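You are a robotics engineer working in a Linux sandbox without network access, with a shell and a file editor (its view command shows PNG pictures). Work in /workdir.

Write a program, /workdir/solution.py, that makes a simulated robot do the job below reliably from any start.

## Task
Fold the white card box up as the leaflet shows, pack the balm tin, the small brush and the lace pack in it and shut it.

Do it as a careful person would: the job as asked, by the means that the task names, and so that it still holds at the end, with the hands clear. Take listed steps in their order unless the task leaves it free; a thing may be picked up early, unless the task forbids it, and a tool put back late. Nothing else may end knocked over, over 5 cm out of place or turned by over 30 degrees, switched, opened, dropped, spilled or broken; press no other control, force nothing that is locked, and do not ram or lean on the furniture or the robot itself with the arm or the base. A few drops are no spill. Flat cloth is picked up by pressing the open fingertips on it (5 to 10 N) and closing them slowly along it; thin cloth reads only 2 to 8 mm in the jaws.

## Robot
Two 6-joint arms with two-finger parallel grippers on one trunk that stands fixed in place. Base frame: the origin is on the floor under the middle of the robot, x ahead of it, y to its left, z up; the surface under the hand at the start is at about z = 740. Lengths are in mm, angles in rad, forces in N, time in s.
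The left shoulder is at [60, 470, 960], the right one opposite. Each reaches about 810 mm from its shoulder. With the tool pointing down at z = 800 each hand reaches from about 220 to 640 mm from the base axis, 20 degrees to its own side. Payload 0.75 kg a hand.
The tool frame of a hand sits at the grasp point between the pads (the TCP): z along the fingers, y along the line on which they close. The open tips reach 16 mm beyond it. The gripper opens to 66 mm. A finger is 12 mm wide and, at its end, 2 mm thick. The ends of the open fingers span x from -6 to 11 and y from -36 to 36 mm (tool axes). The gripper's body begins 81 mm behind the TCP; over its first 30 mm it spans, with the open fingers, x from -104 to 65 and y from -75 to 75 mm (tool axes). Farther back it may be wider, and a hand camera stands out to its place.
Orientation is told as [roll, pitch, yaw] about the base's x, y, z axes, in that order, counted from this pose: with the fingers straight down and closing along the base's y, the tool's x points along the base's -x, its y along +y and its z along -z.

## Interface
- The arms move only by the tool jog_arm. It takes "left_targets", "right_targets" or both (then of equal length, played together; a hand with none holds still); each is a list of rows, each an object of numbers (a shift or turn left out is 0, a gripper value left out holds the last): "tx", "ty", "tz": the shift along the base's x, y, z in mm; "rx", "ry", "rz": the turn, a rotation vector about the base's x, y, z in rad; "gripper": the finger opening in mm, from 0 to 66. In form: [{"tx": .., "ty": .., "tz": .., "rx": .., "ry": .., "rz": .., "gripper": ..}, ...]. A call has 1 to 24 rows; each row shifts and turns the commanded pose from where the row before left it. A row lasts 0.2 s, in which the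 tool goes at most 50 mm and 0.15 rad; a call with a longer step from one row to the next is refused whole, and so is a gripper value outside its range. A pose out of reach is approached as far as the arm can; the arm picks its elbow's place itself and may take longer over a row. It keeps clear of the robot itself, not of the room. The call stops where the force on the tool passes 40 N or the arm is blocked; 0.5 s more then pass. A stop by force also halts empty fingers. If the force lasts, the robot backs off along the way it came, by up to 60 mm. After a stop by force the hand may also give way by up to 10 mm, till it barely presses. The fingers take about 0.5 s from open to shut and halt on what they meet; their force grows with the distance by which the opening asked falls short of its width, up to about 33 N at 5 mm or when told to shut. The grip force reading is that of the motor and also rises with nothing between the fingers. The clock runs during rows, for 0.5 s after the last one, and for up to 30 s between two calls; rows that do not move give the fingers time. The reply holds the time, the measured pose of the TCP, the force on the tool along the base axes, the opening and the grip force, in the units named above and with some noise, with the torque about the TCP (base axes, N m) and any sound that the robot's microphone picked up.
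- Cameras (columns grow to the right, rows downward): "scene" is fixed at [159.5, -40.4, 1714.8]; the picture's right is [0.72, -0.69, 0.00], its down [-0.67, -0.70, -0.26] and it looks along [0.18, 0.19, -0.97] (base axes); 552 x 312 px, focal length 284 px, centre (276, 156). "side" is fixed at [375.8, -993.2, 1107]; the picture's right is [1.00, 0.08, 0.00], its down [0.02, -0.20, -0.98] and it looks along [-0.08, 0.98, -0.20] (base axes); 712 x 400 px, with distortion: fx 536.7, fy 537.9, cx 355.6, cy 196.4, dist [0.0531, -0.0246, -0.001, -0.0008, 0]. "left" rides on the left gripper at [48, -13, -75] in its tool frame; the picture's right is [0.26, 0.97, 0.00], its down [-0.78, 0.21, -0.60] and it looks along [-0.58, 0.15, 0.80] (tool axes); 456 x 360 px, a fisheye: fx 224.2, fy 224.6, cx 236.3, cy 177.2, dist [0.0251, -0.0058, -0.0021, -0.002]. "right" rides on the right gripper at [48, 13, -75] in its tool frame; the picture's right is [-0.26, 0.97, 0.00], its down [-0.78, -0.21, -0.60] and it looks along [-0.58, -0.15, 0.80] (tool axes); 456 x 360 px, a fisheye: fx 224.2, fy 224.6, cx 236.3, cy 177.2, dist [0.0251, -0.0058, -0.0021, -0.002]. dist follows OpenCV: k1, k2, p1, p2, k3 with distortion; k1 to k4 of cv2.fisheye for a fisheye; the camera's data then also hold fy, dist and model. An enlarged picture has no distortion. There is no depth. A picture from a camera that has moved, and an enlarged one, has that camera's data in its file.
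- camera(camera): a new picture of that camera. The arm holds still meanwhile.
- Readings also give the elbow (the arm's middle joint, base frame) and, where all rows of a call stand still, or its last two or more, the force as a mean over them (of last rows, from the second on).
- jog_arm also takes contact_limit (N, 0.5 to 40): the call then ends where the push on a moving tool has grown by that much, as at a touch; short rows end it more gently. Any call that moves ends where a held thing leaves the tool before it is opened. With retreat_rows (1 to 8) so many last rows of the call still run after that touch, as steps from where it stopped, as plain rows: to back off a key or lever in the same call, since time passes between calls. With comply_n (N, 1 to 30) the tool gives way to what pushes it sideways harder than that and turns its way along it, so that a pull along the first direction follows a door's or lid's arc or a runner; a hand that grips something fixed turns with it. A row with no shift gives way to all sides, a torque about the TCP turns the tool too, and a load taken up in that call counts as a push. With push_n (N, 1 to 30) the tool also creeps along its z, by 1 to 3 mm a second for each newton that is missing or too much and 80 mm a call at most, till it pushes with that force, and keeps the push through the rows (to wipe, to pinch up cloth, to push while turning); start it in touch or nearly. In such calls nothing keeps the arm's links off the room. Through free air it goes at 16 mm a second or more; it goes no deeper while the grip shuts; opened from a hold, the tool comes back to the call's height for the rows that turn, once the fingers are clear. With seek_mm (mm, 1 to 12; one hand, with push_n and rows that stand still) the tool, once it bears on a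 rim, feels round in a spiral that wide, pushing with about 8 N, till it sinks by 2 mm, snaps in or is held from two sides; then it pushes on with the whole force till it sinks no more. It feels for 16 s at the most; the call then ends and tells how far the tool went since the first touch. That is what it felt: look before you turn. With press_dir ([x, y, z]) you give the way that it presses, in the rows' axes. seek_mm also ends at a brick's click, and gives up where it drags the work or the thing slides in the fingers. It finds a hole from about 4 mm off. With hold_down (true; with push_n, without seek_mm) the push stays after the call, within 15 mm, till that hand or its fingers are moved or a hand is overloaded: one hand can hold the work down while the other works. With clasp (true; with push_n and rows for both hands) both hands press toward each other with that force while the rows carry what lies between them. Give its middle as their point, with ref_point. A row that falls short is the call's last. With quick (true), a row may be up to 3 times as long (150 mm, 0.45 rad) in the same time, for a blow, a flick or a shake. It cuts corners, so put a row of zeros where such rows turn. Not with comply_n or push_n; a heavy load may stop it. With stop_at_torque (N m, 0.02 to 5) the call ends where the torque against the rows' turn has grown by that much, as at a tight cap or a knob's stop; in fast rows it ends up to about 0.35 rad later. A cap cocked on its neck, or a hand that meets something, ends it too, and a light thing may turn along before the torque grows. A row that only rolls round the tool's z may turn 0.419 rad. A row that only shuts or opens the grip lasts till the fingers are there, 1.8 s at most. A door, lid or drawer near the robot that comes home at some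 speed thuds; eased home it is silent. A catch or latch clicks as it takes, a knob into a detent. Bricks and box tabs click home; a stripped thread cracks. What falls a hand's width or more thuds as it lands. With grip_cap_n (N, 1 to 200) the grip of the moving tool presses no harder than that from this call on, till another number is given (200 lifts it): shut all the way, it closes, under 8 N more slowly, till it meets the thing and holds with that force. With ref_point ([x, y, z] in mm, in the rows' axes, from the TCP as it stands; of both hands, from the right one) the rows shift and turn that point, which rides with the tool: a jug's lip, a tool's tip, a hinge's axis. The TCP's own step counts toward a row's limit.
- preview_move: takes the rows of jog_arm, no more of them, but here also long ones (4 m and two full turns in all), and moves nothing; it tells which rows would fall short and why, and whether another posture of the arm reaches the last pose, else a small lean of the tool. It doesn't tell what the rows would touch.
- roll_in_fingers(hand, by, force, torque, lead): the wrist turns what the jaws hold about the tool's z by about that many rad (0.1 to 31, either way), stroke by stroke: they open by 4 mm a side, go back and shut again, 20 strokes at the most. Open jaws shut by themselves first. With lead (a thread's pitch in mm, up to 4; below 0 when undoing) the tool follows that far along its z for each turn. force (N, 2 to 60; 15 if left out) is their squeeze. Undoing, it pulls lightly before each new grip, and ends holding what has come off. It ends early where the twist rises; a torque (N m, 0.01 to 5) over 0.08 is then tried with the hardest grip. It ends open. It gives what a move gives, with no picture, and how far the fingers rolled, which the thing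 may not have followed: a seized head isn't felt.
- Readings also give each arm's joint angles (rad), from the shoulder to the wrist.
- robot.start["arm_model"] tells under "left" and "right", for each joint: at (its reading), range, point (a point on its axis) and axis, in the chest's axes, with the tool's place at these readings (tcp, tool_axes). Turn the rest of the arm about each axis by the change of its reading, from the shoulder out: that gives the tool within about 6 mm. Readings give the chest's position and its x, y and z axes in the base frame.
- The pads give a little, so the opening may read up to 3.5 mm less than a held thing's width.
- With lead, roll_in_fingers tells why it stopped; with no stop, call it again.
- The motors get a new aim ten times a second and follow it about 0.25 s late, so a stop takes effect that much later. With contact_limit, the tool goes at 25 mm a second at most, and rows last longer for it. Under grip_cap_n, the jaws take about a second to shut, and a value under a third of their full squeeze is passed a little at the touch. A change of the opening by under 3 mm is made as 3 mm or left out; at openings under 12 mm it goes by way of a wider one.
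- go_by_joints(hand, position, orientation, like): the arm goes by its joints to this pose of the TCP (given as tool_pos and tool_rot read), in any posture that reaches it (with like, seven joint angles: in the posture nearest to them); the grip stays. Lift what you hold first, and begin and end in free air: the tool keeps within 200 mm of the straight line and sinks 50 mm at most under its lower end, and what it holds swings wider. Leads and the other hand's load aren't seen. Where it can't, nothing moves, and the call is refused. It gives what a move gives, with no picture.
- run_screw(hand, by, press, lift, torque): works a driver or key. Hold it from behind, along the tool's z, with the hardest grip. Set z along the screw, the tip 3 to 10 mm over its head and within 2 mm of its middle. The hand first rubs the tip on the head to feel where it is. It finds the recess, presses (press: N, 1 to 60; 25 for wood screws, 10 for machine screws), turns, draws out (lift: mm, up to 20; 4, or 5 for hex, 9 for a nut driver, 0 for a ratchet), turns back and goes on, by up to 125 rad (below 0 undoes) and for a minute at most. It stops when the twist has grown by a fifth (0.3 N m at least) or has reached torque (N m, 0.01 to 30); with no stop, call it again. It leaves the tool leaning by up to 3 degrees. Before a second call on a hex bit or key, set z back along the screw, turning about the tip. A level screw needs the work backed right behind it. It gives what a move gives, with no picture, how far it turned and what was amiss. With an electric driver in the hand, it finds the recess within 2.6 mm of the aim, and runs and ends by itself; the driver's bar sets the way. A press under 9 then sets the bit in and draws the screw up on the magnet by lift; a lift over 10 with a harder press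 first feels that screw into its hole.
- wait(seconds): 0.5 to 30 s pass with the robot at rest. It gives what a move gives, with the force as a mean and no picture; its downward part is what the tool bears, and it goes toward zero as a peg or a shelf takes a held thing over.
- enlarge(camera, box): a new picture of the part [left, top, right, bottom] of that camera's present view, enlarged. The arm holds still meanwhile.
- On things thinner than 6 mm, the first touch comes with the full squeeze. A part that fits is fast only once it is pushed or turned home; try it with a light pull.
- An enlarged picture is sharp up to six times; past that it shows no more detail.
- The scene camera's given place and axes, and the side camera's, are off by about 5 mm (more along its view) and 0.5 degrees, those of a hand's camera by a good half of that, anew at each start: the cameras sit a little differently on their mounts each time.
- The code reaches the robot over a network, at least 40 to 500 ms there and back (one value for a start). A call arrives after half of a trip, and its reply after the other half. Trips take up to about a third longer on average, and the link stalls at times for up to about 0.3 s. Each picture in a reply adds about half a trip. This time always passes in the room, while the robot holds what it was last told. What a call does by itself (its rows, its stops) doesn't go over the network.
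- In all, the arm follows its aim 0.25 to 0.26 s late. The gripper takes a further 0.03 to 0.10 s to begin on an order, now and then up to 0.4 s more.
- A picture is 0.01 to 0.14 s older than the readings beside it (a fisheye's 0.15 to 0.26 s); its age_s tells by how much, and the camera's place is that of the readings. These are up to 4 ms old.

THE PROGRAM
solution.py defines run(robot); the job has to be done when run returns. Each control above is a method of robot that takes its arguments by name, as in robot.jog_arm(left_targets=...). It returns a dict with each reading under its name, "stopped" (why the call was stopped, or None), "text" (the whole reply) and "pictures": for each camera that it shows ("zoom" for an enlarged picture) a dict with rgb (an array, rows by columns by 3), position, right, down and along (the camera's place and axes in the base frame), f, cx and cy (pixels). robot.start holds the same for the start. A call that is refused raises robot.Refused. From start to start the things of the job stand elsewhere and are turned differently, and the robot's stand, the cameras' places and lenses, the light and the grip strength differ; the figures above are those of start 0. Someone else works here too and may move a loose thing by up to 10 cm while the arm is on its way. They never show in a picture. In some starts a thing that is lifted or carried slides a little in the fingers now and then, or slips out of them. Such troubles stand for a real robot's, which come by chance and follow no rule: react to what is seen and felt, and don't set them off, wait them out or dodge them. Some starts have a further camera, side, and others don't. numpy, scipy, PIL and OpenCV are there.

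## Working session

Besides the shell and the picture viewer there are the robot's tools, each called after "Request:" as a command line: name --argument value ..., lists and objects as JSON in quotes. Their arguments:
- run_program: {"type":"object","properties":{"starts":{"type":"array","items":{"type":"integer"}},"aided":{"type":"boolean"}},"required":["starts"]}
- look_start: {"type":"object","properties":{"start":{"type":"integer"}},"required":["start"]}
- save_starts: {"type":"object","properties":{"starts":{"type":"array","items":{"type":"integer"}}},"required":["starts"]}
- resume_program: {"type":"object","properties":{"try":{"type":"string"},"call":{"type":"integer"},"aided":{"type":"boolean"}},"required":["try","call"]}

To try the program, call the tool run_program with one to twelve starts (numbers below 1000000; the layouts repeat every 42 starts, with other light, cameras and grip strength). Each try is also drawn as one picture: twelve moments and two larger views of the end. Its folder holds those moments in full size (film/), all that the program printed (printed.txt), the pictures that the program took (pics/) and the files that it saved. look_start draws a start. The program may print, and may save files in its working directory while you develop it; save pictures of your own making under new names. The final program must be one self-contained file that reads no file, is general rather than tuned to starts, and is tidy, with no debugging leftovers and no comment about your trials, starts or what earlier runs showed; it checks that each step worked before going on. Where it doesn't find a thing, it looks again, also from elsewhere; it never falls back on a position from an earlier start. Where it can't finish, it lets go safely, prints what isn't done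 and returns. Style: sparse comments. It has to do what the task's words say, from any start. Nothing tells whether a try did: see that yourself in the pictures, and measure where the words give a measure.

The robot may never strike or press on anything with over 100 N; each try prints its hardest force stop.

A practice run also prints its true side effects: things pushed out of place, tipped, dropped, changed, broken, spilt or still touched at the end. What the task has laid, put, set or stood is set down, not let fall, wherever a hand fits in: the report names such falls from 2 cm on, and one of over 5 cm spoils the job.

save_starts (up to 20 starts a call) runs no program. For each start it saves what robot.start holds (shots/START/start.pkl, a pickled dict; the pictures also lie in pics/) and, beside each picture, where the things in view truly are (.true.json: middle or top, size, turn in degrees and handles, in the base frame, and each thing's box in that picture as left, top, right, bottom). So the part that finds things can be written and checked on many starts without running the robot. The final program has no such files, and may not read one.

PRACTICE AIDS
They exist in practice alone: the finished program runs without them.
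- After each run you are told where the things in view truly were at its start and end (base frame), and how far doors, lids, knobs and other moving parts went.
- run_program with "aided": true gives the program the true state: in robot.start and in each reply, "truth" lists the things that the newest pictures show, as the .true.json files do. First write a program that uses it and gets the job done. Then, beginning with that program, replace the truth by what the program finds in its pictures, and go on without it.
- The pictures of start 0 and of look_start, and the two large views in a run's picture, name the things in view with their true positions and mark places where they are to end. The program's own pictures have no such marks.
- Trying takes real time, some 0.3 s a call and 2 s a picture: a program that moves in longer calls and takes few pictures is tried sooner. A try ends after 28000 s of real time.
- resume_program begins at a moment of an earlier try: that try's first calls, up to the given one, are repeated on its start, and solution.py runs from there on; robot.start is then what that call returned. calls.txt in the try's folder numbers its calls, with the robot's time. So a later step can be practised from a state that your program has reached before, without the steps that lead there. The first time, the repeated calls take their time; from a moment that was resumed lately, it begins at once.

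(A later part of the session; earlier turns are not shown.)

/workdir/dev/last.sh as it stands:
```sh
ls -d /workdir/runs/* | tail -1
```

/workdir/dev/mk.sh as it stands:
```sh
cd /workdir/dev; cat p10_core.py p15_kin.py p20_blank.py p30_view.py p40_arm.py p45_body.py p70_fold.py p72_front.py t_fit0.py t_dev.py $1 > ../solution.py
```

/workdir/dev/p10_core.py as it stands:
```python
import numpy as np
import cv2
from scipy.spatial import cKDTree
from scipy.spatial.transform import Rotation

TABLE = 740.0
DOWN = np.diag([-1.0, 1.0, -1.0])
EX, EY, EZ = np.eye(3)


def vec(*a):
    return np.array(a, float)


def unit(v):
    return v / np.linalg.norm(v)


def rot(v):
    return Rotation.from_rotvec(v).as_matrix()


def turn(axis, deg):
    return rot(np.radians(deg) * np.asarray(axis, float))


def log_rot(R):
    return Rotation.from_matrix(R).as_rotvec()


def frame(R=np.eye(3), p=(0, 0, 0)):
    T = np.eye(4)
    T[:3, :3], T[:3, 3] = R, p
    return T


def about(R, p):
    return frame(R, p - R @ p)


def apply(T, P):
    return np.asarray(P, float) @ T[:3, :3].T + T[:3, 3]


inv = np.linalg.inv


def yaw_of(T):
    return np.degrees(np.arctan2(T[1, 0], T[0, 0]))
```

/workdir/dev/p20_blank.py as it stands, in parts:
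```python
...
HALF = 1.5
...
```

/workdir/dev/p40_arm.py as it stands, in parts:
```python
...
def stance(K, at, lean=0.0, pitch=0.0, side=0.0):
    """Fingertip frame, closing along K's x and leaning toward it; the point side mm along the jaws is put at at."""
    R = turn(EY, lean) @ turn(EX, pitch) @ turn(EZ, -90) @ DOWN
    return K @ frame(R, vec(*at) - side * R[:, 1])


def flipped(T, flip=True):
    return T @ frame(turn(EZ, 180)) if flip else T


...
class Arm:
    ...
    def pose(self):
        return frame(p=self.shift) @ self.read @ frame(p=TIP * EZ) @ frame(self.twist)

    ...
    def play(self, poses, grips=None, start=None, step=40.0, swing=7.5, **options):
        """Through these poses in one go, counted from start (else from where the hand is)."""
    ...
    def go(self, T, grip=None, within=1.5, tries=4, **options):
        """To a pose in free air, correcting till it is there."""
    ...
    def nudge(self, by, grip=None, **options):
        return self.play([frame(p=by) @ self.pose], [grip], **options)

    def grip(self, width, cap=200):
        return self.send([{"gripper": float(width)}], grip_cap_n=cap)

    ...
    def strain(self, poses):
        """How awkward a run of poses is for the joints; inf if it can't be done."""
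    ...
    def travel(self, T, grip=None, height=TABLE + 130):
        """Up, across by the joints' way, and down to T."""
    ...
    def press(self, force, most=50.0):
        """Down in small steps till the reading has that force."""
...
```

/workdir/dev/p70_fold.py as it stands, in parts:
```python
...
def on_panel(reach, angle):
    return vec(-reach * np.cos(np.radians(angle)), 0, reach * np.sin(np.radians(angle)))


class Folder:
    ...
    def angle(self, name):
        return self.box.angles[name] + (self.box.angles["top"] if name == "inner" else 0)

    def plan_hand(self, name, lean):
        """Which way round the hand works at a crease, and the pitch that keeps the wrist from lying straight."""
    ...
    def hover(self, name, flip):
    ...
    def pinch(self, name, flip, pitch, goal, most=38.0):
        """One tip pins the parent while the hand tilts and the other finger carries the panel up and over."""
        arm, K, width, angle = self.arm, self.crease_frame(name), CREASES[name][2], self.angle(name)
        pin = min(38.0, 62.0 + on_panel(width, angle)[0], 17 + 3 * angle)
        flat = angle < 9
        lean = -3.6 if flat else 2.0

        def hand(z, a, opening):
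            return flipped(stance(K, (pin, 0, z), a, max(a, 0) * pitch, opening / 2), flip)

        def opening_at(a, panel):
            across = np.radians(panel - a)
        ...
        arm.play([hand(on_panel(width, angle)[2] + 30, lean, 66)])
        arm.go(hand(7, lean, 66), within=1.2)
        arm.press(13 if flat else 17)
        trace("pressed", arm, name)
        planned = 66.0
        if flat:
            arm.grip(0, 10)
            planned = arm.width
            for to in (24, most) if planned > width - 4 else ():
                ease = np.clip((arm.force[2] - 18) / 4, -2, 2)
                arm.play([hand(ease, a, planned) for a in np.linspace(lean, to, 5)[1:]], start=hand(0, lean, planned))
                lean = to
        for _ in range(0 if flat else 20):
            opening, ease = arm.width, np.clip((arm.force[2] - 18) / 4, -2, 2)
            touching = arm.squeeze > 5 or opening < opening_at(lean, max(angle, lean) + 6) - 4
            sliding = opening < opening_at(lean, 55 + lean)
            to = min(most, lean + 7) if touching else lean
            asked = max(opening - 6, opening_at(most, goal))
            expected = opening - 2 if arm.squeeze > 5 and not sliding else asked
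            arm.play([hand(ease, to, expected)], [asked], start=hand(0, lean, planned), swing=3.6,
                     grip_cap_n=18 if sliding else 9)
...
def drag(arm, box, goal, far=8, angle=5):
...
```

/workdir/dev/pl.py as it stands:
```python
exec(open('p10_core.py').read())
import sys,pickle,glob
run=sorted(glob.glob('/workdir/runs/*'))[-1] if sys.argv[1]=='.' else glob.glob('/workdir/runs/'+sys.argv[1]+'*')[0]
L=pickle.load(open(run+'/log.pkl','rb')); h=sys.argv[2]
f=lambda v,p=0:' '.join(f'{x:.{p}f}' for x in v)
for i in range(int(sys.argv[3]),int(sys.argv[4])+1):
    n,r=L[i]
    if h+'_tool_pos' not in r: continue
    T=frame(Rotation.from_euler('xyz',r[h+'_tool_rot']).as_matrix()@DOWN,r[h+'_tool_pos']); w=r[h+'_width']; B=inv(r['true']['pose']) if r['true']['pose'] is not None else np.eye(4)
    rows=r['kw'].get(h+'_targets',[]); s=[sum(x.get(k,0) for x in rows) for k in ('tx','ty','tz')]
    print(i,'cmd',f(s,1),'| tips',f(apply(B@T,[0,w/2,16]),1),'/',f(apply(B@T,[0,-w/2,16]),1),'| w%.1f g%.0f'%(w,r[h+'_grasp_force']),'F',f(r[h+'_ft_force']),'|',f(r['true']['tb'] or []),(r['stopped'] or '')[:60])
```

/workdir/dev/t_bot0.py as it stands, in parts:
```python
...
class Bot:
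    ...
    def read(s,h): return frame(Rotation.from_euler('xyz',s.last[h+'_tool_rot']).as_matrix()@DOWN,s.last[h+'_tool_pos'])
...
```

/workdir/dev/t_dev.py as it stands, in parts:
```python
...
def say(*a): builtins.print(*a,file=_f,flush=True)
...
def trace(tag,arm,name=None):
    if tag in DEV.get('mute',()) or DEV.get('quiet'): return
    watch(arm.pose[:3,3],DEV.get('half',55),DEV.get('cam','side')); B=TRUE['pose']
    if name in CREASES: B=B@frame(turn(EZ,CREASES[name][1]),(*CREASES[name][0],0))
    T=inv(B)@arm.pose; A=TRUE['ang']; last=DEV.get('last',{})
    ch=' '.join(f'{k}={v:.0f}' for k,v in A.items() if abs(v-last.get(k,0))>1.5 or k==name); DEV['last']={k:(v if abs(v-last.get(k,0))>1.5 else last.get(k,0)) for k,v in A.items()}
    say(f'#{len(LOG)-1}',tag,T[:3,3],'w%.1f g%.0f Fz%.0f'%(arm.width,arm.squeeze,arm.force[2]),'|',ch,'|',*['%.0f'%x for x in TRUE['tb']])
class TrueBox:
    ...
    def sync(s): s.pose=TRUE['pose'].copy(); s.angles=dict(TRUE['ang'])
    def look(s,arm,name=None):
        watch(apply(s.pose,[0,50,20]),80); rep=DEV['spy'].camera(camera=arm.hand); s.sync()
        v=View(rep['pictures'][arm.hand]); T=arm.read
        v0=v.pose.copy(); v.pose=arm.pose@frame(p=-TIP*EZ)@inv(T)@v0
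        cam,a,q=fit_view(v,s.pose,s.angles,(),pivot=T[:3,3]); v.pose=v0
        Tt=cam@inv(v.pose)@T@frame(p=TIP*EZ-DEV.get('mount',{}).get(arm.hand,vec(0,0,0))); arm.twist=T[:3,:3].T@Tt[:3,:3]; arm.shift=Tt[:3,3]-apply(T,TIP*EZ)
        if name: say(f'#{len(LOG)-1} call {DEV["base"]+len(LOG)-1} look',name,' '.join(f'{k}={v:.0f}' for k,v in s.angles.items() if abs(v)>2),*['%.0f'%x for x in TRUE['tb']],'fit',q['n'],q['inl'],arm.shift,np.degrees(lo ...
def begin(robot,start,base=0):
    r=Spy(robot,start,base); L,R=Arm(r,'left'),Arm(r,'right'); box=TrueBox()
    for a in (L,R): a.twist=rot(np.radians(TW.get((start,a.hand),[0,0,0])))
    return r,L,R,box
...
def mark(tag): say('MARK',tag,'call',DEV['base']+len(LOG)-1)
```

```bash
cd /workdir/dev; cat $(sh last.sh)/out.txt | sed 's/front=.*bearL=[0-9]*//; s/back=.*bearL=[0-9]*//' | cut -c1-160
```

```text
#11 call 1188 look L  367 84 741 -10 0 fit 142 142 [ 0.1 -3.2  1.7] [ 0.1  0.5 -4.4]
False 0
#17 call 1194 look wingL  367 84 741 -10 0 fit 189 173 [-2.4  1.5  1. ] [-0.1 -0.  -4.4]
#25 peak [-12.    0.3  14.3] w0.0 g0 Fz2 |  wingL=0 | 366 85 742 -10 0
#30 call 1207 look wingL  374 84 741 -10 0 fit 190 178 [-2.3  1.7  1.2] [-0.   0.  -4.5]
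#40 peak [-12.9   0.1  12.9] w16.3 g0 Fz3 | wingL=10 | 374 84 742 -10 0
#45 call 1222 look wingL  wingL=10 383 83 741 -10 0 fit 192 179 [-2.2  2.1  1.7] [ 0.1 -0.  -4.5]
#63 peak [-0.3 -1.2 20.5] w51.3 g8 Fz22 | wingL=66 | 384 82 742 -10 0
#68 call 1245 look wingL  wingL=35 384 82 742 -10 0 fit 179 168 [-2.   1.   1.3] [ 0.1  0.1 -4.5]
#85 peak [14.1 -2.6  8. ] w10.8 g0 Fz19 | wingL=144 | 388 79 742 -11 0
#90 call 1267 look wingL  wingL=77 396 79 742 -11 0 fit 159 146 [-0.9  0.9  2.8] [ 0.4  0.2 -4.5]
#111 peak [20.1 -0.6 10.9] w16.6 g0 Fz18 | wingL=143 | 397 77 742 -12 0
#116 call 1293 look wingL  wingL=82 403 76 742 -12 0 fit 141 126 [0.5 2.  2. ] [ 0.1  0.2 -3.9]
#137 peak [25.4 -0.8 10.1] w16.3 g0 Fz19 | wingL=151 | 405 74 742 -12 0
#142 call 1319 look wingL  wingL=88 408 75 742 -12 0 fit 176 161 [0.9 2.6 1.8] [ 0.1  0.2 -3.6]
MARK wingL call 1319
True -0.5
#147 call 1324 look wingR  wingL=88 408 75 742 -12 0 fit 97 89 [-0.1 -0.5  3.4] [-0.2  1.7 -4.1]
#163 peak [ 0.9  1.7 10.6] w0.0 g20 Fz2 | wingR=0 wingL=88 | 422 72 742 -12 0
#169 call 1346 look wingR  wingL=88 411 70 742 -10 0 fit 86 80 [-2.7  1.   3.4] [-0.2  2.1 -4.8]
#183 peak [ 2.8 -0.4 11.4] w0.0 g13 Fz1 | wingR=0 | 422 71 742 -12 0
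#189 call 1366 look wingR  wingL=88 412 68 742 -11 0 fit 103 93 [-0.9 -1.   3.7] [-0.4  2.1 -4.2]
#201 peak [ 3.8  0.  13.3] w0.0 g0 Fz1 | wingR=0 | 423 69 742 -13 0
#207 call 1384 look wingR  wingL=88 412 67 742 -11 0 fit 99 92 [-3.2  0.6  3.9] [-0.4  2.3 -4.9]
#222 peak [ 3.3 -0.7 10.6] w0.0 g0 Fz3 | wingR=0 | 422 67 742 -13 0
#228 call 1405 look wingR  wingL=88 411 65 742 -11 0 fit 101 89 [-3.2  0.4  2.9] [-0.2  2.1 -4.7]
#243 peak [2.9 1.9 9.9] w0.0 g8 Fz2 | wingR=0 | 421 65 742 -13 0
#249 call 1426 look wingR  wingL=88 411 63 742 -11 0 fit 97 86 [-2.1  0.7  3.8] [-0.4  2.3 -4.7]
#260 peak [ 4.5 -0.3 12.5] w0.5 g0 Fz2 | wingR=0 | 421 63 742 -14 0
#265 call 1442 look wingR  wingL=88 411 61 742 -12 0 fit 104 96 [-2.   0.   3.4] [-0.3  2.  -4.5]
#282 peak [ 3.3 -2.  12.9] w0.0 g0 Fz2 | wingR=0 | 422 63 742 -14 0
#288 call 1465 look wingR  wingL=88 412 59 742 -12 0 fit 106 94 [-2.4  0.6  3.6] [-0.3  2.1 -4.8]
#304 peak [ 3.7 -2.5 11. ] w0.0 g18 Fz2 | wingR=0 | 423 60 742 -14 0
#310 call 1487 look wingR  wingL=88 413 57 742 -12 0 fit 103 94 [-2.8  0.3  3.3] [-0.2  2.1 -4.9]
#324 peak [ 6.  -1.9 10.9] w0.0 g8 Fz1 | wingR=0 | 424 60 742 -15 0
MARK wingR call 1503
True 0
#332 call 1509 look flap  wingL=88 415 58 742 -13 0 fit 103 103 [-2.5  0.4  0.6] [ 0.6 -0.  -4.1]
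#343 peak [-16.7   2.5  15.5] w38.0 g8 Fz10 | flap=43 | 415 60 742 -14 0
#349 call 1526 look flap  wingL=88 412 50 741 -14 0 fit 77 76 [-2.1 -0.7 -0.2] [ 0.7 -0.4 -3.7]
#373 peak [-15.7   0.2  14.8] w36.8 g6 Fz20 | flap=54 | 412 41 742 -14 0
#379 call 1556 look flap  wingL=88 408 33 742 -14 0 fit 52 52 [-2.4  0.2  0.5] [ 0.8 -0.  -3.9]
#400 peak [-2.3  1.3 15. ] w37.5 g0 Fz16 | flap=83 | 408 27 742 -14 0
#406 call 1583 look flap  wingL=88 406 24 742 -14 0 fit 62 62 [-3.8  0.8 -0.3] [ 0.9 -0.2 -4.1]
MARK flap call 1583
```

```bash
cd /workdir/dev; python3 pl.py . left 18 28; echo; python3 pl.py . left 31 40; echo; python3 pl.py . left 148 167; echo;  python3 pl.py . left 190 205; echo; python3 pl.py . left 46 66
```

```text
18 cmd 4.9 -5.4 -55.4 | tips -67.3 195.9 30.6 / -133.0 200.8 26.9 | w66.0 g0 F 2 -1 3 | 367 84 741 -10 0 
19 cmd 0.2 0.5 -24.8 | tips -67.5 195.9 5.5 / -133.2 201.1 1.6 | w66.0 g0 F 2 -1 3 | 367 84 741 -10 0 
20 cmd 0.0 0.0 -2.4 | tips -68.2 196.1 3.1 / -133.9 201.3 -0.7 | w66.0 g0 F 0 -1 7 | 367 84 741 -10 0 
21 cmd 0.0 0.0 -1.4 | tips -68.1 196.1 3.1 / -133.8 201.3 -0.7 | w66.0 g0 F -3 2 14 | 367 84 741 -10 0 
22 cmd 0.0 0.0 0.0 | tips -79.2 196.2 1.4 / -132.3 201.2 -1.1 | w53.4 g8 F -7 3 24 | 366 84 742 -10 0 
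23 cmd 9.6 -1.7 12.6 | tips -86.3 197.5 5.5 / -112.9 200.0 17.6 | w29.4 g0 F -5 2 2 | 366 85 742 -10 0 
24 cmd 6.6 -1.2 1.6 | tips -96.6 199.3 13.3 / -96.6 199.3 13.3 | w0.0 g0 F -6 3 2 | 366 85 742 -10 0 
26 cmd -17.0 3.0 2.1 | tips -82.2 196.2 2.5 / -144.6 201.1 18.5 | w64.6 g0 F 6 -4 -4 | 374 84 741 -10 0 
27 cmd 2.4 -1.3 54.0 | tips -75.6 195.6 64.5 / -140.0 200.9 64.7 | w64.6 g0 F 6 -3 -2 | 374 84 741 -10 0 
28 cmd -1.8 -0.2 19.4 | tips -80.0 196.5 80.5 / -144.4 201.6 80.7 | w64.6 g0 F 1 0 -6 | 374 84 741 -10 0 

31 cmd 11.6 -2.3 -53.6 | tips -63.2 194.4 37.7 / -127.4 199.0 32.4 | w64.6 g0 F 2 -2 3 | 374 84 741 -10 0 
32 cmd -3.3 2.5 -31.3 | tips -66.1 194.8 6.3 / -130.4 200.0 2.1 | w64.6 g0 F 2 -2 3 | 374 84 741 -10 0 
33 cmd -0.8 1.4 -0.5 | tips -67.3 195.3 5.3 / -131.5 200.6 1.2 | w64.6 g0 F 2 -2 3 | 374 84 741 -10 0 
34 cmd 0.0 0.0 -2.5 | tips -67.4 195.2 3.2 / -131.6 200.6 -0.9 | w64.6 g0 F 0 -0 6 | 374 84 741 -10 0 
35 cmd 0.0 0.0 -1.7 | tips -67.5 195.3 3.2 / -131.5 200.7 -0.9 | w64.4 g0 F -2 1 10 | 374 84 741 -10 0 
36 cmd 0.0 0.0 -1.0 | tips -67.5 195.3 3.2 / -131.5 200.7 -0.9 | w64.4 g0 F -2 1 14 | 374 84 741 -10 0 
37 cmd 0.0 0.0 0.0 | tips -79.0 195.9 1.6 / -129.3 200.4 -1.0 | w50.6 g8 F -9 4 22 | 373 84 742 -10 0 
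38 cmd 9.5 -1.7 11.6 | tips -82.9 196.5 2.9 / -120.0 200.1 19.7 | w40.9 g0 F -2 0 5 | 374 83 742 -10 0 
39 cmd 6.4 -1.1 1.3 | tips -91.2 198.2 6.7 / -103.9 199.5 16.8 | w16.3 g0 F -5 3 3 | 374 84 742 -10 0 

148 cmd -2.9 3.4 -56.0 | tips 128.1 197.9 19.6 / 62.5 202.3 24.9 | w66.0 g0 F -10 4 2 | 408 75 742 -12 0 
149 cmd 4.9 -0.5 -20.7 | tips 133.9 197.3 1.3 / 68.2 202.2 5.4 | w66.0 g0 F -8 4 3 | 408 75 742 -12 0 
150 cmd -0.4 0.8 -1.8 | tips 134.6 197.6 -0.5 / 68.9 202.5 3.3 | w66.0 g0 F -5 2 3 | 408 75 742 -12 0 
151 cmd -1.1 0.7 0.1 | tips 134.7 197.7 -0.9 / 69.2 202.4 3.1 | w65.8 g0 F -12 5 4 | 408 75 742 -12 0 
152 cmd -1.3 0.7 0.4 | tips 134.6 197.7 -0.8 / 68.9 202.6 3.3 | w66.0 g0 F -7 3 3 | 408 75 742 -12 0 
153 cmd 0.0 0.0 -2.4 | tips 134.6 197.7 -0.8 / 68.9 202.7 3.3 | w66.0 g0 F -6 3 4 | 408 75 742 -12 0 
154 cmd 0.0 0.0 -2.3 | tips 134.7 197.7 -0.9 / 69.7 202.5 3.2 | w65.3 g0 F -13 5 8 | 408 75 742 -12 0 
155 cmd 0.0 0.0 -1.3 | tips 134.8 197.5 -0.9 / 70.1 202.2 3.2 | w64.9 g0 F -15 6 11 | 408 75 742 -12 0 
156 cmd 0.0 0.0 -1.0 | tips 134.8 197.5 -0.9 / 70.1 202.2 3.2 | w64.9 g0 F -6 3 12 | 408 75 742 -12 0 
157 cmd 0.0 0.0 -1.0 | tips 134.9 197.6 -0.9 / 70.2 202.2 3.2 | w64.9 g0 F -10 5 12 | 408 75 742 -12 0 
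158 cmd 0.0 0.0 -1.0 | tips 134.8 197.5 -0.8 / 70.4 202.1 3.1 | w64.6 g0 F -10 4 12 | 408 75 742 -12 0 
159 cmd 0.0 0.0 -1.0 | tips 134.9 197.6 -0.9 / 70.5 202.1 3.0 | w64.6 g0 F -12 6 15 | 408 75 742 -12 0 
160 cmd 0.0 0.0 0.0 | tips 127.9 198.0 -0.6 / 80.3 201.3 1.9 | w47.8 g8 F -2 2 12 | 410 75 742 -12 0 
161 cmd -9.9 -1.3 8.1 | tips 107.7 198.3 13.6 / 82.0 200.3 2.5 | w28.1 g0 F -0 0 10 | 417 73 742 -12 0 
162 cmd -6.3 -0.6 0.7 | tips 86.3 198.8 7.2 / 86.3 198.8 7.2 | w0.0 g20 F 2 -0 2 | 422 72 742 -12 0 
164 cmd 19.4 -0.6 4.3 | tips 144.6 195.3 16.9 / 81.7 202.9 2.2 | w65.1 g0 F -11 4 10 | 412 70 742 -10 0 
165 cmd -5.9 4.8 52.5 | tips 134.6 200.4 55.4 / 70.0 206.6 56.3 | w64.9 g0 F -10 5 1 | 411 70 742 -10 0 
166 cmd 5.4 -3.3 25.8 | tips 138.0 198.7 71.6 / 73.4 205.2 73.3 | w64.9 g0 F -5 1 -1 | 411 70 742 -10 0 
167 cmd 2.1 -1.2 9.2 | tips 141.5 197.5 77.7 / 76.9 204.3 78.1 | w64.9 g0 F 14 -5 -2 | 411 70 742 -10 0 

190 cmd -3.1 -0.7 -53.8 | tips 132.7 198.4 37.6 / 68.1 203.0 40.9 | w64.9 g0 F -10 4 2 | 412 68 742 -11 0 
191 cmd 0.5 0.3 -38.0 | tips 133.6 198.4 -0.6 / 69.5 203.0 3.5 | w64.4 g0 F -14 6 6 | 412 68 742 -11 0 
192 cmd 0.0 0.0 -1.8 | tips 134.4 198.4 -0.7 / 70.3 202.9 3.4 | w64.4 g0 F -9 4 5 | 412 68 742 -11 0 
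193 cmd 0.0 0.0 -2.0 | tips 134.4 198.4 -0.7 / 70.5 202.9 3.4 | w64.2 g0 F -10 4 7 | 412 68 742 -11 0 
194 cmd 0.0 0.0 -1.4 | tips 134.5 198.5 -0.9 / 71.0 203.0 3.1 | w63.7 g0 F -8 3 10 | 412 68 742 -11 0 
195 cmd 0.0 0.0 -1.0 | tips 134.6 198.4 -0.9 / 71.2 202.9 3.1 | w63.7 g0 F -11 4 11 | 412 68 742 -11 0 
196 cmd 0.0 0.0 -1.0 | tips 134.6 198.4 -0.8 / 71.4 202.9 3.2 | w63.5 g0 F -10 4 12 | 412 68 742 -11 0 
197 cmd 0.0 0.0 -1.0 | tips 134.7 198.5 -0.9 / 71.3 202.4 3.1 | w63.7 g0 F -9 4 15 | 412 68 742 -11 0 
198 cmd 0.0 0.0 0.0 | tips 127.8 197.1 -0.8 / 78.5 200.6 1.7 | w49.5 g8 F -2 1 12 | 415 69 742 -11 0 
199 cmd -10.0 -1.5 8.6 | tips 96.5 200.6 11.3 / 77.4 201.6 2.8 | w20.9 g0 F -2 -0 5 | 422 68 742 -13 0 
200 cmd -6.4 -0.7 0.9 | tips 84.1 201.1 9.6 / 84.1 201.1 9.6 | w0.0 g0 F 1 -1 1 | 423 69 742 -13 0 
202 cmd 18.8 -0.2 3.7 | tips 140.4 199.7 17.2 / 77.8 205.1 2.2 | w64.6 g0 F -10 5 7 | 413 67 742 -11 0 
203 cmd -5.4 2.4 52.1 | tips 132.5 200.7 54.8 / 68.0 204.7 55.5 | w64.6 g0 F -11 3 0 | 412 67 742 -11 0 
204 cmd 5.2 -1.5 26.2 | tips 136.4 199.1 72.7 / 72.0 203.9 74.4 | w64.6 g0 F -6 2 -2 | 412 67 742 -11 0 
205 cmd 1.3 0.5 7.8 | tips 137.6 199.4 76.5 / 73.2 204.3 77.5 | w64.6 g0 F 14 -7 -3 | 412 67 742 -11 0 

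46 cmd 17.1 -3.9 -44.6 | tips -67.2 195.7 40.8 / -132.5 201.0 42.4 | w65.5 g0 F -4 3 2 | 383 83 741 -10 0 
47 cmd 3.7 -0.6 -35.2 | tips -61.9 195.6 4.6 / -127.1 200.6 6.9 | w65.5 g0 F -4 4 3 | 383 83 741 -10 0 
48 cmd -1.7 0.5 0.7 | tips -61.5 195.9 4.4 / -126.8 200.8 6.7 | w65.5 g0 F 1 1 0 | 383 83 741 -10 0 
49 cmd -2.1 0.4 0.9 | tips -63.2 196.4 3.5 / -128.5 201.4 5.8 | w65.5 g0 F 5 -2 -2 | 383 83 741 -10 0 
50 cmd -0.5 -0.4 1.8 | tips -63.4 195.9 3.9 / -128.7 200.9 6.1 | w65.5 g0 F 5 -2 -5 | 383 83 741 -10 0 
51 cmd 0.0 0.0 -3.5 | tips -62.3 195.8 4.5 / -127.6 200.9 6.5 | w65.5 g0 F 4 -2 -0 | 383 83 741 -10 0 
52 cmd 0.0 0.0 -3.5 | tips -61.2 195.3 4.4 / -126.5 200.3 5.8 | w65.5 g0 F 0 0 3 | 383 83 741 -10 0 
53 cmd 0.0 0.0 -3.4 | tips -60.8 194.8 1.9 / -125.9 199.8 3.1 | w65.3 g0 F 1 -0 5 | 383 83 742 -10 0 
54 cmd 0.0 0.0 -3.0 | tips -60.7 194.9 1.6 / -125.6 199.9 2.8 | w65.1 g0 F -4 2 19 | 383 83 742 -10 0 
55 cmd 3.4 -0.6 0.2 | tips -61.7 195.7 1.6 / -126.4 200.7 2.7 | w64.9 g7 F -11 6 22 | 384 82 742 -10 0 
56 cmd 0.4 -0.1 4.8 | tips -61.7 195.5 1.9 / -124.9 200.4 10.4 | w63.9 g7 F -6 4 15 | 384 82 742 -10 0 
57 cmd 3.2 -0.6 2.4 | tips -61.6 195.5 2.2 / -121.7 200.3 18.2 | w62.3 g8 F -6 4 16 | 384 82 742 -10 0 
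58 cmd 3.8 -0.7 2.1 | tips -62.9 195.4 2.3 / -117.5 200.0 24.2 | w59.1 g7 F -1 1 15 | 384 82 742 -10 0 
59 cmd 4.7 -0.8 0.8 | tips -64.3 195.3 2.9 / -112.4 199.8 29.6 | w55.2 g7 F -7 4 19 | 384 82 742 -10 0 
60 cmd 5.0 -0.9 0.9 | tips -64.5 195.3 3.0 / -106.3 199.6 33.6 | w52.0 g7 F -7 4 20 | 384 82 742 -10 0 
61 cmd 1.7 -0.3 -0.2 | tips -64.7 195.1 3.1 / -105.2 199.2 34.4 | w51.3 g7 F -8 5 21 | 384 82 742 -10 0 
62 cmd 0.3 -0.0 0.6 | tips -64.7 195.1 3.1 / -105.2 199.2 34.4 | w51.3 g8 F -8 5 22 | 384 82 742 -10 0 
64 cmd -16.6 2.9 4.6 | tips -64.7 195.1 2.4 / -126.3 200.1 22.8 | w65.1 g0 F 3 -2 5 | 384 82 742 -10 0 
65 cmd -6.6 2.7 51.5 | tips -64.7 198.7 60.3 / -130.3 203.9 60.1 | w65.8 g0 F 5 -3 -3 | 384 82 742 -10 0 
66 cmd -6.6 -0.9 23.1 | tips -70.0 196.2 82.9 / -135.5 202.0 82.3 | w65.8 g0 F 4 -4 -3 | 384 82 742 -10 0 
```

```bash
cd /workdir/dev; grep -l "push_n" *.py; grep -n "push_n" *.py | cut -c1-260; ls -la --time-style=full-iso ../runs/041_start2 ../runs/040_start2 | head -30
```

```text
e11.py
e5.py
e6.py
e7.py
t_bot0.py
e11.py:15:        b.jog(h,[{}]*4,push_n=10,**PD); S('press')
e11.py:19:            spin(b,h,K[:3,1],d,tip,push_n=10,grip_cap_n=5,**PD); S('tilt')
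e5.py:6:    P=dict(push_n=8,press_dir=[0,0,-1])
e6.py:6:    P=dict(push_n=12,press_dir=[0,0,-1])
e7.py:7:    P=dict(push_n=12,press_dir=[0,0,-1])
t_bot0.py:100:    travel(b,h,T,66); b.goto(h,T,it=2); b.jog(h,[{}]*4,push_n=8,press_dir=[0,0,-1])
t_bot0.py:102:    b.jog(h,[dict(tx=dx/n,ty=dy/n,rz=np.radians(dyaw)/n)]*n,push_n=8,press_dir=[0,0,-1]); b.jog(h,[{'tz':15}]*2)
t_bot0.py:114:    b.jog(h,[{}]*4,push_n=N,**PD)
t_bot0.py:118:        spin(b,h,K[:3,1],d-cur,tip,step,push_n=N,**PD); cur=d; S('tilt')
../runs/040_start2:
total 30012
drwxr-xr-x  4 agent agent     4096 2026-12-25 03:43:55.704978407 +0000 .
drwxr-xr-x 41 agent agent     4096 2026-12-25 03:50:31.868960615 +0000 ..
-rw-r--r--  1 agent agent    23687 1970-01-01 00:00:00.000000000 +0000 calls.txt
drwxr-xr-x  2 agent agent     4096 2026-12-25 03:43:55.680978408 +0000 film
-rw-r--r--  1 agent agent  1133735 1970-01-01 00:00:00.000000000 +0000 film.png
-rw-r--r--  1 agent agent 29512643 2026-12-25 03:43:14.408980261 +0000 log.pkl
-rw-r--r--  1 agent agent     3649 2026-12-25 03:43:14.364980263 +0000 out.txt
drwxr-xr-x  2 agent agent     4096 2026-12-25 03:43:14.259923190 +0000 pics
-rw-r--r--  1 agent agent        0 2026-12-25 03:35:53.794320436 +0000 printed.txt
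-rw-r--r--  1 agent agent    35562 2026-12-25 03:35:53.472078680 +0000 solution.py

../runs/041_start2:
total 46816
drwxr-xr-x  4 agent agent     4096 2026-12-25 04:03:56.144924496 +0000 .
drwxr-xr-x 41 agent agent     4096 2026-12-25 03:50:31.868960615 +0000 ..
-rw-r--r--  1 agent agent    32598 1970-01-01 00:00:00.000000000 +0000 calls.txt
drwxr-xr-x  2 agent agent     4096 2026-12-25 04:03:56.108924498 +0000 film
-rw-r--r--  1 agent agent  1208649 1970-01-01 00:00:00.000000000 +0000 film.png
-rw-r--r--  1 agent agent 46629527 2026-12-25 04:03:01.536926949 +0000 log.pkl
-rw-r--r--  1 agent agent     5127 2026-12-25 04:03:01.484926951 +0000 out.txt
drwxr-xr-x  2 agent agent     4096 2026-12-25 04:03:01.411171197 +0000 pics
-rw-r--r--  1 agent agent        0 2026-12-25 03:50:32.220321953 +0000 printed.txt
-rw-r--r--  1 agent agent    34985 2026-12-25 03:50:31.878500994 +0000 solution.py
```

```bash
cd /workdir/dev; python3 - <<'EOF'
s=open('p70_fold.py').read()
a=s.index('            for to in (24, most) if planned'); b=s.index('        for _ in range(0 if flat else 20):')
s=s[:a]+'''            for to in (1, 7, 14, 22, 30, most):
                if arm.width < on_panel(-width, lean)[0] - 6:
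                    break
                ease = np.clip((arm.force[2] - 21) / 4, -2.5, 1)
                arm.play([hand(ease, to, planned)], start=hand(0, lean, planned), swing=3.6)
                lean, planned = to, arm.width
                trace("lifted", arm, name)
'''+s[b:]
s=s.replace('17 + 3 * angle)','21 + 3 * angle)')
open('p70_fold.py','w').write(s)
EOF
cat > p74_lid.py <<'EOF'
def on_lid(back, lid, along, flap=None):
    """A point on the outer face of the lid (or, with its angle given, the flap), in the back crease's frame."""
    if flap is None:
        return on_panel(49.1, back) + on_panel(along, back + lid) + on_panel(HALF, back + lid - 90)
    return on_lid(back, lid, 133) + on_panel(along, back + lid + flap) + on_panel(HALF, back + lid + flap - 90) \
        - on_panel(HALF, back + lid - 90)


class Lid:
    def __init__(self, arm, helper, box):
        self.arm, self.helper, self.box = arm, helper, box
        self.flip = {}

    def hand(self, arm, at, lean, opening=0.0):
        """At is where the fingertip nearest to the box's front goes; lean is toward the front."""
        K = self.box.pose @ frame(turn(EZ, -90), (0, 71.5, 0))
        if arm not in self.flip:
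            self.flip[arm] = min((False, True), key=lambda f: arm.strain([flipped(stance(K, at, lean), f)]))
        return flipped(stance(K, at, lean, 0, opening / 2), self.flip[arm])

    def clamp(self):
        T = flipped(stance(self.box.pose @ frame(turn(EZ, 90), (-30, -68, 0)), (0, 0, 22)))
        self.helper.travel(frame(p=60 * EZ) @ T, 40)
        self.box.look(self.helper)
        T = flipped(stance(self.box.pose @ frame(turn(EZ, 90), (-30, -68, 0)), (0, 0, 22)))
        self.helper.go(frame(p=40 * EZ) @ T, within=3)
        self.helper.go(T, within=3)
        self.helper.grip(0, 25)

    def lift(self):
        arm, flap = self.arm, self.box.angles["flap"]

        def raising(a):
            over = flap + min(8, a)
            at = on_lid(a, a, 40.4, over) + on_panel(-18, max(70, 2 * a + over)) + 6 * np.cos(np.radians(2 * a)) * EX
            return self.hand(arm, at, np.interp(a, (10, 55), (-40, -20)))
        first = (self.box.angles["back"] + self.box.angles["lid"]) / 2
        out = self.box.pose[:3, 1]
        arm.travel(frame(p=35 * out + 60 * EZ) @ raising(first), 0)
        arm.go(frame(p=22 * out + 3 * EZ) @ raising(first), within=3)
        arm.play([raising(first)], step=8)
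        trace("under", arm)
        for a, b in zip(*[np.linspace(first, 55, 6)[k:] for k in (0, 1)]):
            arm.play([raising(x) for x in np.linspace(a, b, 5)[1:]])
            trace("raised", arm)
        arm.play([raising(x) for x in np.linspace(55, 20, 8)[1:]] + [frame(p=40 * out + 30 * EZ) @ raising(20)])

    def stand(self):
        arm, first, lid = self.arm, self.box.angles["back"], self.box.angles["lid"]

        def pushing(a):
            return self.hand(arm, on_panel(42, a) + on_panel(6, a - 90), np.interp(a + lid, (55, 85), (-50, -30)))
        out = self.box.pose[:3, 1]
        arm.go(frame(p=110 * out + 90 * EZ) @ pushing(first), within=8)
        arm.go(frame(p=25 * out + 10 * EZ) @ pushing(first), within=3)
        for a, b in zip(*[np.linspace(first, 88, 4)[k:] for k in (0, 1)]):
            arm.play([pushing(x) for x in np.linspace(a, b, 5)[1:]])
            trace("stood", arm)
        arm.play([pushing(x) for x in np.linspace(88, 45, 6)[1:]] + [frame(p=50 * out + 50 * EZ) @ pushing(45)])

    def shut(self):
        arm, helper, A = self.arm, self.helper, self.box.angles
        out = self.box.pose[:3, 1]

        def stop(x, z):
            return self.hand(helper, (x, 0, z), 50)
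        helper.travel(stop(175, 70), 0)
        self.box.look(helper)
        helper.go(stop(160, 38), within=3)
        helper.go(stop(146, 36), within=2)

        def pushing(back, lid):
            return self.hand(arm, on_lid(back, lid, 50), np.interp(back + lid, (80, 130), (-45, -35)), 62)
        path = [(np.interp(k, (0, 6), (A["back"], 90)), np.interp(k, (0, 6, 9), (A["lid"], 42, 66))) for k in range(10)]
        arm.travel(frame(p=60 * out + 60 * EZ) @ pushing(*path[0]), 62)
        arm.go(frame(p=15 * out) @ pushing(*path[0]), within=3)
        for k in range(10):
            arm.play([pushing(*path[k])], step=8)
            trace("pushed", arm)
        mark("down")
        self.box.sync()
        flap = self.box.angles["flap"]
        helper.play([stop(165, 45), stop(175, 110)])
        helper.go(stop(*on_lid(90, 66, 26, flap - 20)[::2]), within=3)
        for a in np.linspace(flap, 106, 5):
            helper.play([stop(*on_lid(90, 66, 26, a)[::2])], step=5)
            trace("tucked", helper)
        for lid in (70, 74, 77):
            helper.play([stop(*on_lid(90, lid, 26, 104)[::2])], step=5)
            arm.play([pushing(90, lid)], step=5)
            trace("entered", helper)
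        helper.play([stop(160, 65), stop(160, 110)])
        trace("let go", helper)
        helper.go(stop(115, 85), within=4)
        arm.nudge(25 * out + 50 * EZ)
        trace("left off", helper)
        helper.press(15)
        trace("pressed down", helper)
        helper.nudge(60 * EZ)


EOF
sed -i 's/p72_front.py/p72_front.py p74_lid.py/' mk.sh
cat > e33.py <<'EOF'
def run(robot):
    r,L,R,box=begin(robot,2,1583)
    DEV['mute']=['pressed','tilted']
    box.look(L,'L'); P=frame(turn(EZ,-3),(360,95,741.5))
    drag(L,box,frame(turn(EZ,-3),(385,105,741.5)),15,6)
    F=Folder(L,box)
    for name,goal,want in (('wingR',165,87),):
        flip,pitch=F.plan_hand(name,36); say(flip,pitch)
        for k in range(9):
            F.hover(name,flip)
            if F.angle(name)>want: break
            F.pinch(name,flip,pitch,goal)
        mark(name)
    drag(L,box,P,12,6); mark('placed')
    DEV['half']=75
    D=Lid(L,R,box); L.travel(flipped(stance(box.pose,(0,250,130)),True),0)
    D.clamp(); trace('clamped',R); mark('clamped')
    D.lift(); box.look(L,'lifted')
    D.stand(); box.look(L,'stood')
    R.grip(40); R.nudge(60*EZ); mark('stood')
    D.shut(); box.look(R,'shut')
EOF
sh mk.sh e33.py
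```

```text
(no output)
```

Request:
resume_program --try "041_start2" --call 1583 --aided true

```text
start 2: the program ran to its end; ended at 2313 s after 488 calls; force stops 3, the hardest at 56 N; side effects: kit box lid is still touched; picture: runs/042_start2/film.png
truly, at the start (base frame, mm): white card box middle [346.0, 146.0, 741.0], turned -12.0 degrees; balm tin middle [515.0, -39.0, 750.0], turned 98.0 degrees; white card box inside top [346.0, 147.0, 743.0], turned -12.0 degrees; small brush middle [373.0, -131.0, 750.0], turned 59.0 degrees; lace pack middle [507.0, -147.0, 749.0], turned -116.0 degrees; white card box right side middle [459.0, 121.0, 741.0], turned to 0.0 degrees (shut 90.0, open 0.0); white card box back wall middle [367.0, 240.0, 741.0], turned to -0.0 degrees (shut 90.0, open 0.0); white card box right back ear middle [480.0, 214.0, 741.0], turned to 0.0 degrees (shut 90.0, open 0.0); white card box front wall middle [325.0, 52.0, 741.0], turned to -0.0 degrees (shut 90.0, open 0.0); white card box right front ear middle [438.0, 25.0, 741.0], turned to -0.0 degrees (shut 90.0, open 0.0); white card box wall top middle [319.0, 24.0, 741.0], turned to -0.0 degrees (shut 90.0, open 0.0); white card box left side middle [233.0, 171.0, 741.0], turned to 0.0 degrees (shut 90.0, open 0.0); white card box left back ear middle [253.0, 264.0, 741.0], turned to 0.0 degrees (shut 90.0, open 0.0); white card box lid middle [386.0, 329.0, 741.0], turned to -0.0 degrees (shut 90.0, open 0.0); white card box inner wall middle [313.0, -2.0, 741.0], turned to -0.0 degrees (shut 90.0, open 0.0); white card box right lid wing middle [490.0, 309.0, 741.0], turned to 0.0 degrees (shut 90.0, open 0.0)
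truly, at the end (base frame, mm): white card box middle [402.0, -67.0, 743.0], turned 1.0 degrees; balm tin middle [521.0, -43.0, 750.0], turned 100.0 degrees; white card box inside top [402.0, -65.0, 745.0], turned 1.0 degrees; small brush middle [370.0, -180.0, 750.0], turned 37.0 degrees; lace pack middle [511.0, -151.0, 749.0], turned -116.0 degrees; white card box lid flap middle [399.0, 145.0, 851.0], turned to 76.8 degrees (shut 90.0, open 0.0); white card box lid middle [400.0, 104.0, 790.0], turned to 38.9 degrees (shut 90.0, open 0.0); white card box right back ear middle [466.0, 7.0, 770.0], turned to 78.1 degrees (shut 90.0, open 0.0); white card box back wall middle [401.0, 29.0, 745.0], turned to 0.7 degrees (shut 90.0, open 0.0); white card box left lid wing middle [312.0, 93.0, 806.0], turned to 87.5 degrees (shut 90.0, open 0.0); white card box left back ear middle [334.0, 11.0, 770.0], turned to 65.6 degrees (shut 90.0, open 0.0); white card box right lid wing middle [502.0, 101.0, 800.0], turned to 35.3 degrees (shut 90.0, open 0.0); white card box right side middle [494.0, -66.0, 768.0], turned to 88.6 degrees (shut 90.0, open 0.0); white card box wall top middle [403.0, -136.0, 791.0], turned to 75.7 degrees (shut 90.0, open 0.0); white card box left side middle [310.0, -69.0, 768.0], turned to 88.6 degrees (shut 90.0, open 0.0); white card box inner wall middle [403.0, -132.0, 768.0], turned to 103.3 degrees (shut 90.0, open 0.0)
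truly, parts that move: white card box right side turns from 90 (shut) to 0 (open) degrees: 0 at the start, 0 to 88.9 on the way, 88.6 at the end; white card box back wall turns from 90 (shut) to 0 (open) degrees: -0 at the start, -1.4 to 9.3 on the way, 0.7 at the end; white card box right back ear turns from 90 (shut) to 0 (open) degrees: 0 at the start, 0 to 78.9 on the way, 78.1 at the end; white card box front wall turns from 90 (shut) to 0 (open) degrees: -0 at the start, -0 to 90.5 on the way, 89.6 at the end; white card box right front ear turns from 90 (shut) to 0 (open) degrees: -0 at the start, -0 to 90.5 on the way, 89.6 at the end; white card box wall top turns from 90 (shut) to 0 (open) degrees: -0 at the start, -0 to 79.2 on the way, 75.7 at the end; white card box left side turns from 90 (shut) to 0 (open) degrees: 0 at the start, 0 to 88.9 on the way, 88.6 at the end; white card box left back ear turns from 90 (shut) to 0 (open) degrees: 0 at the start, 0 to 65.6 on the way, 65.6 at the end
```

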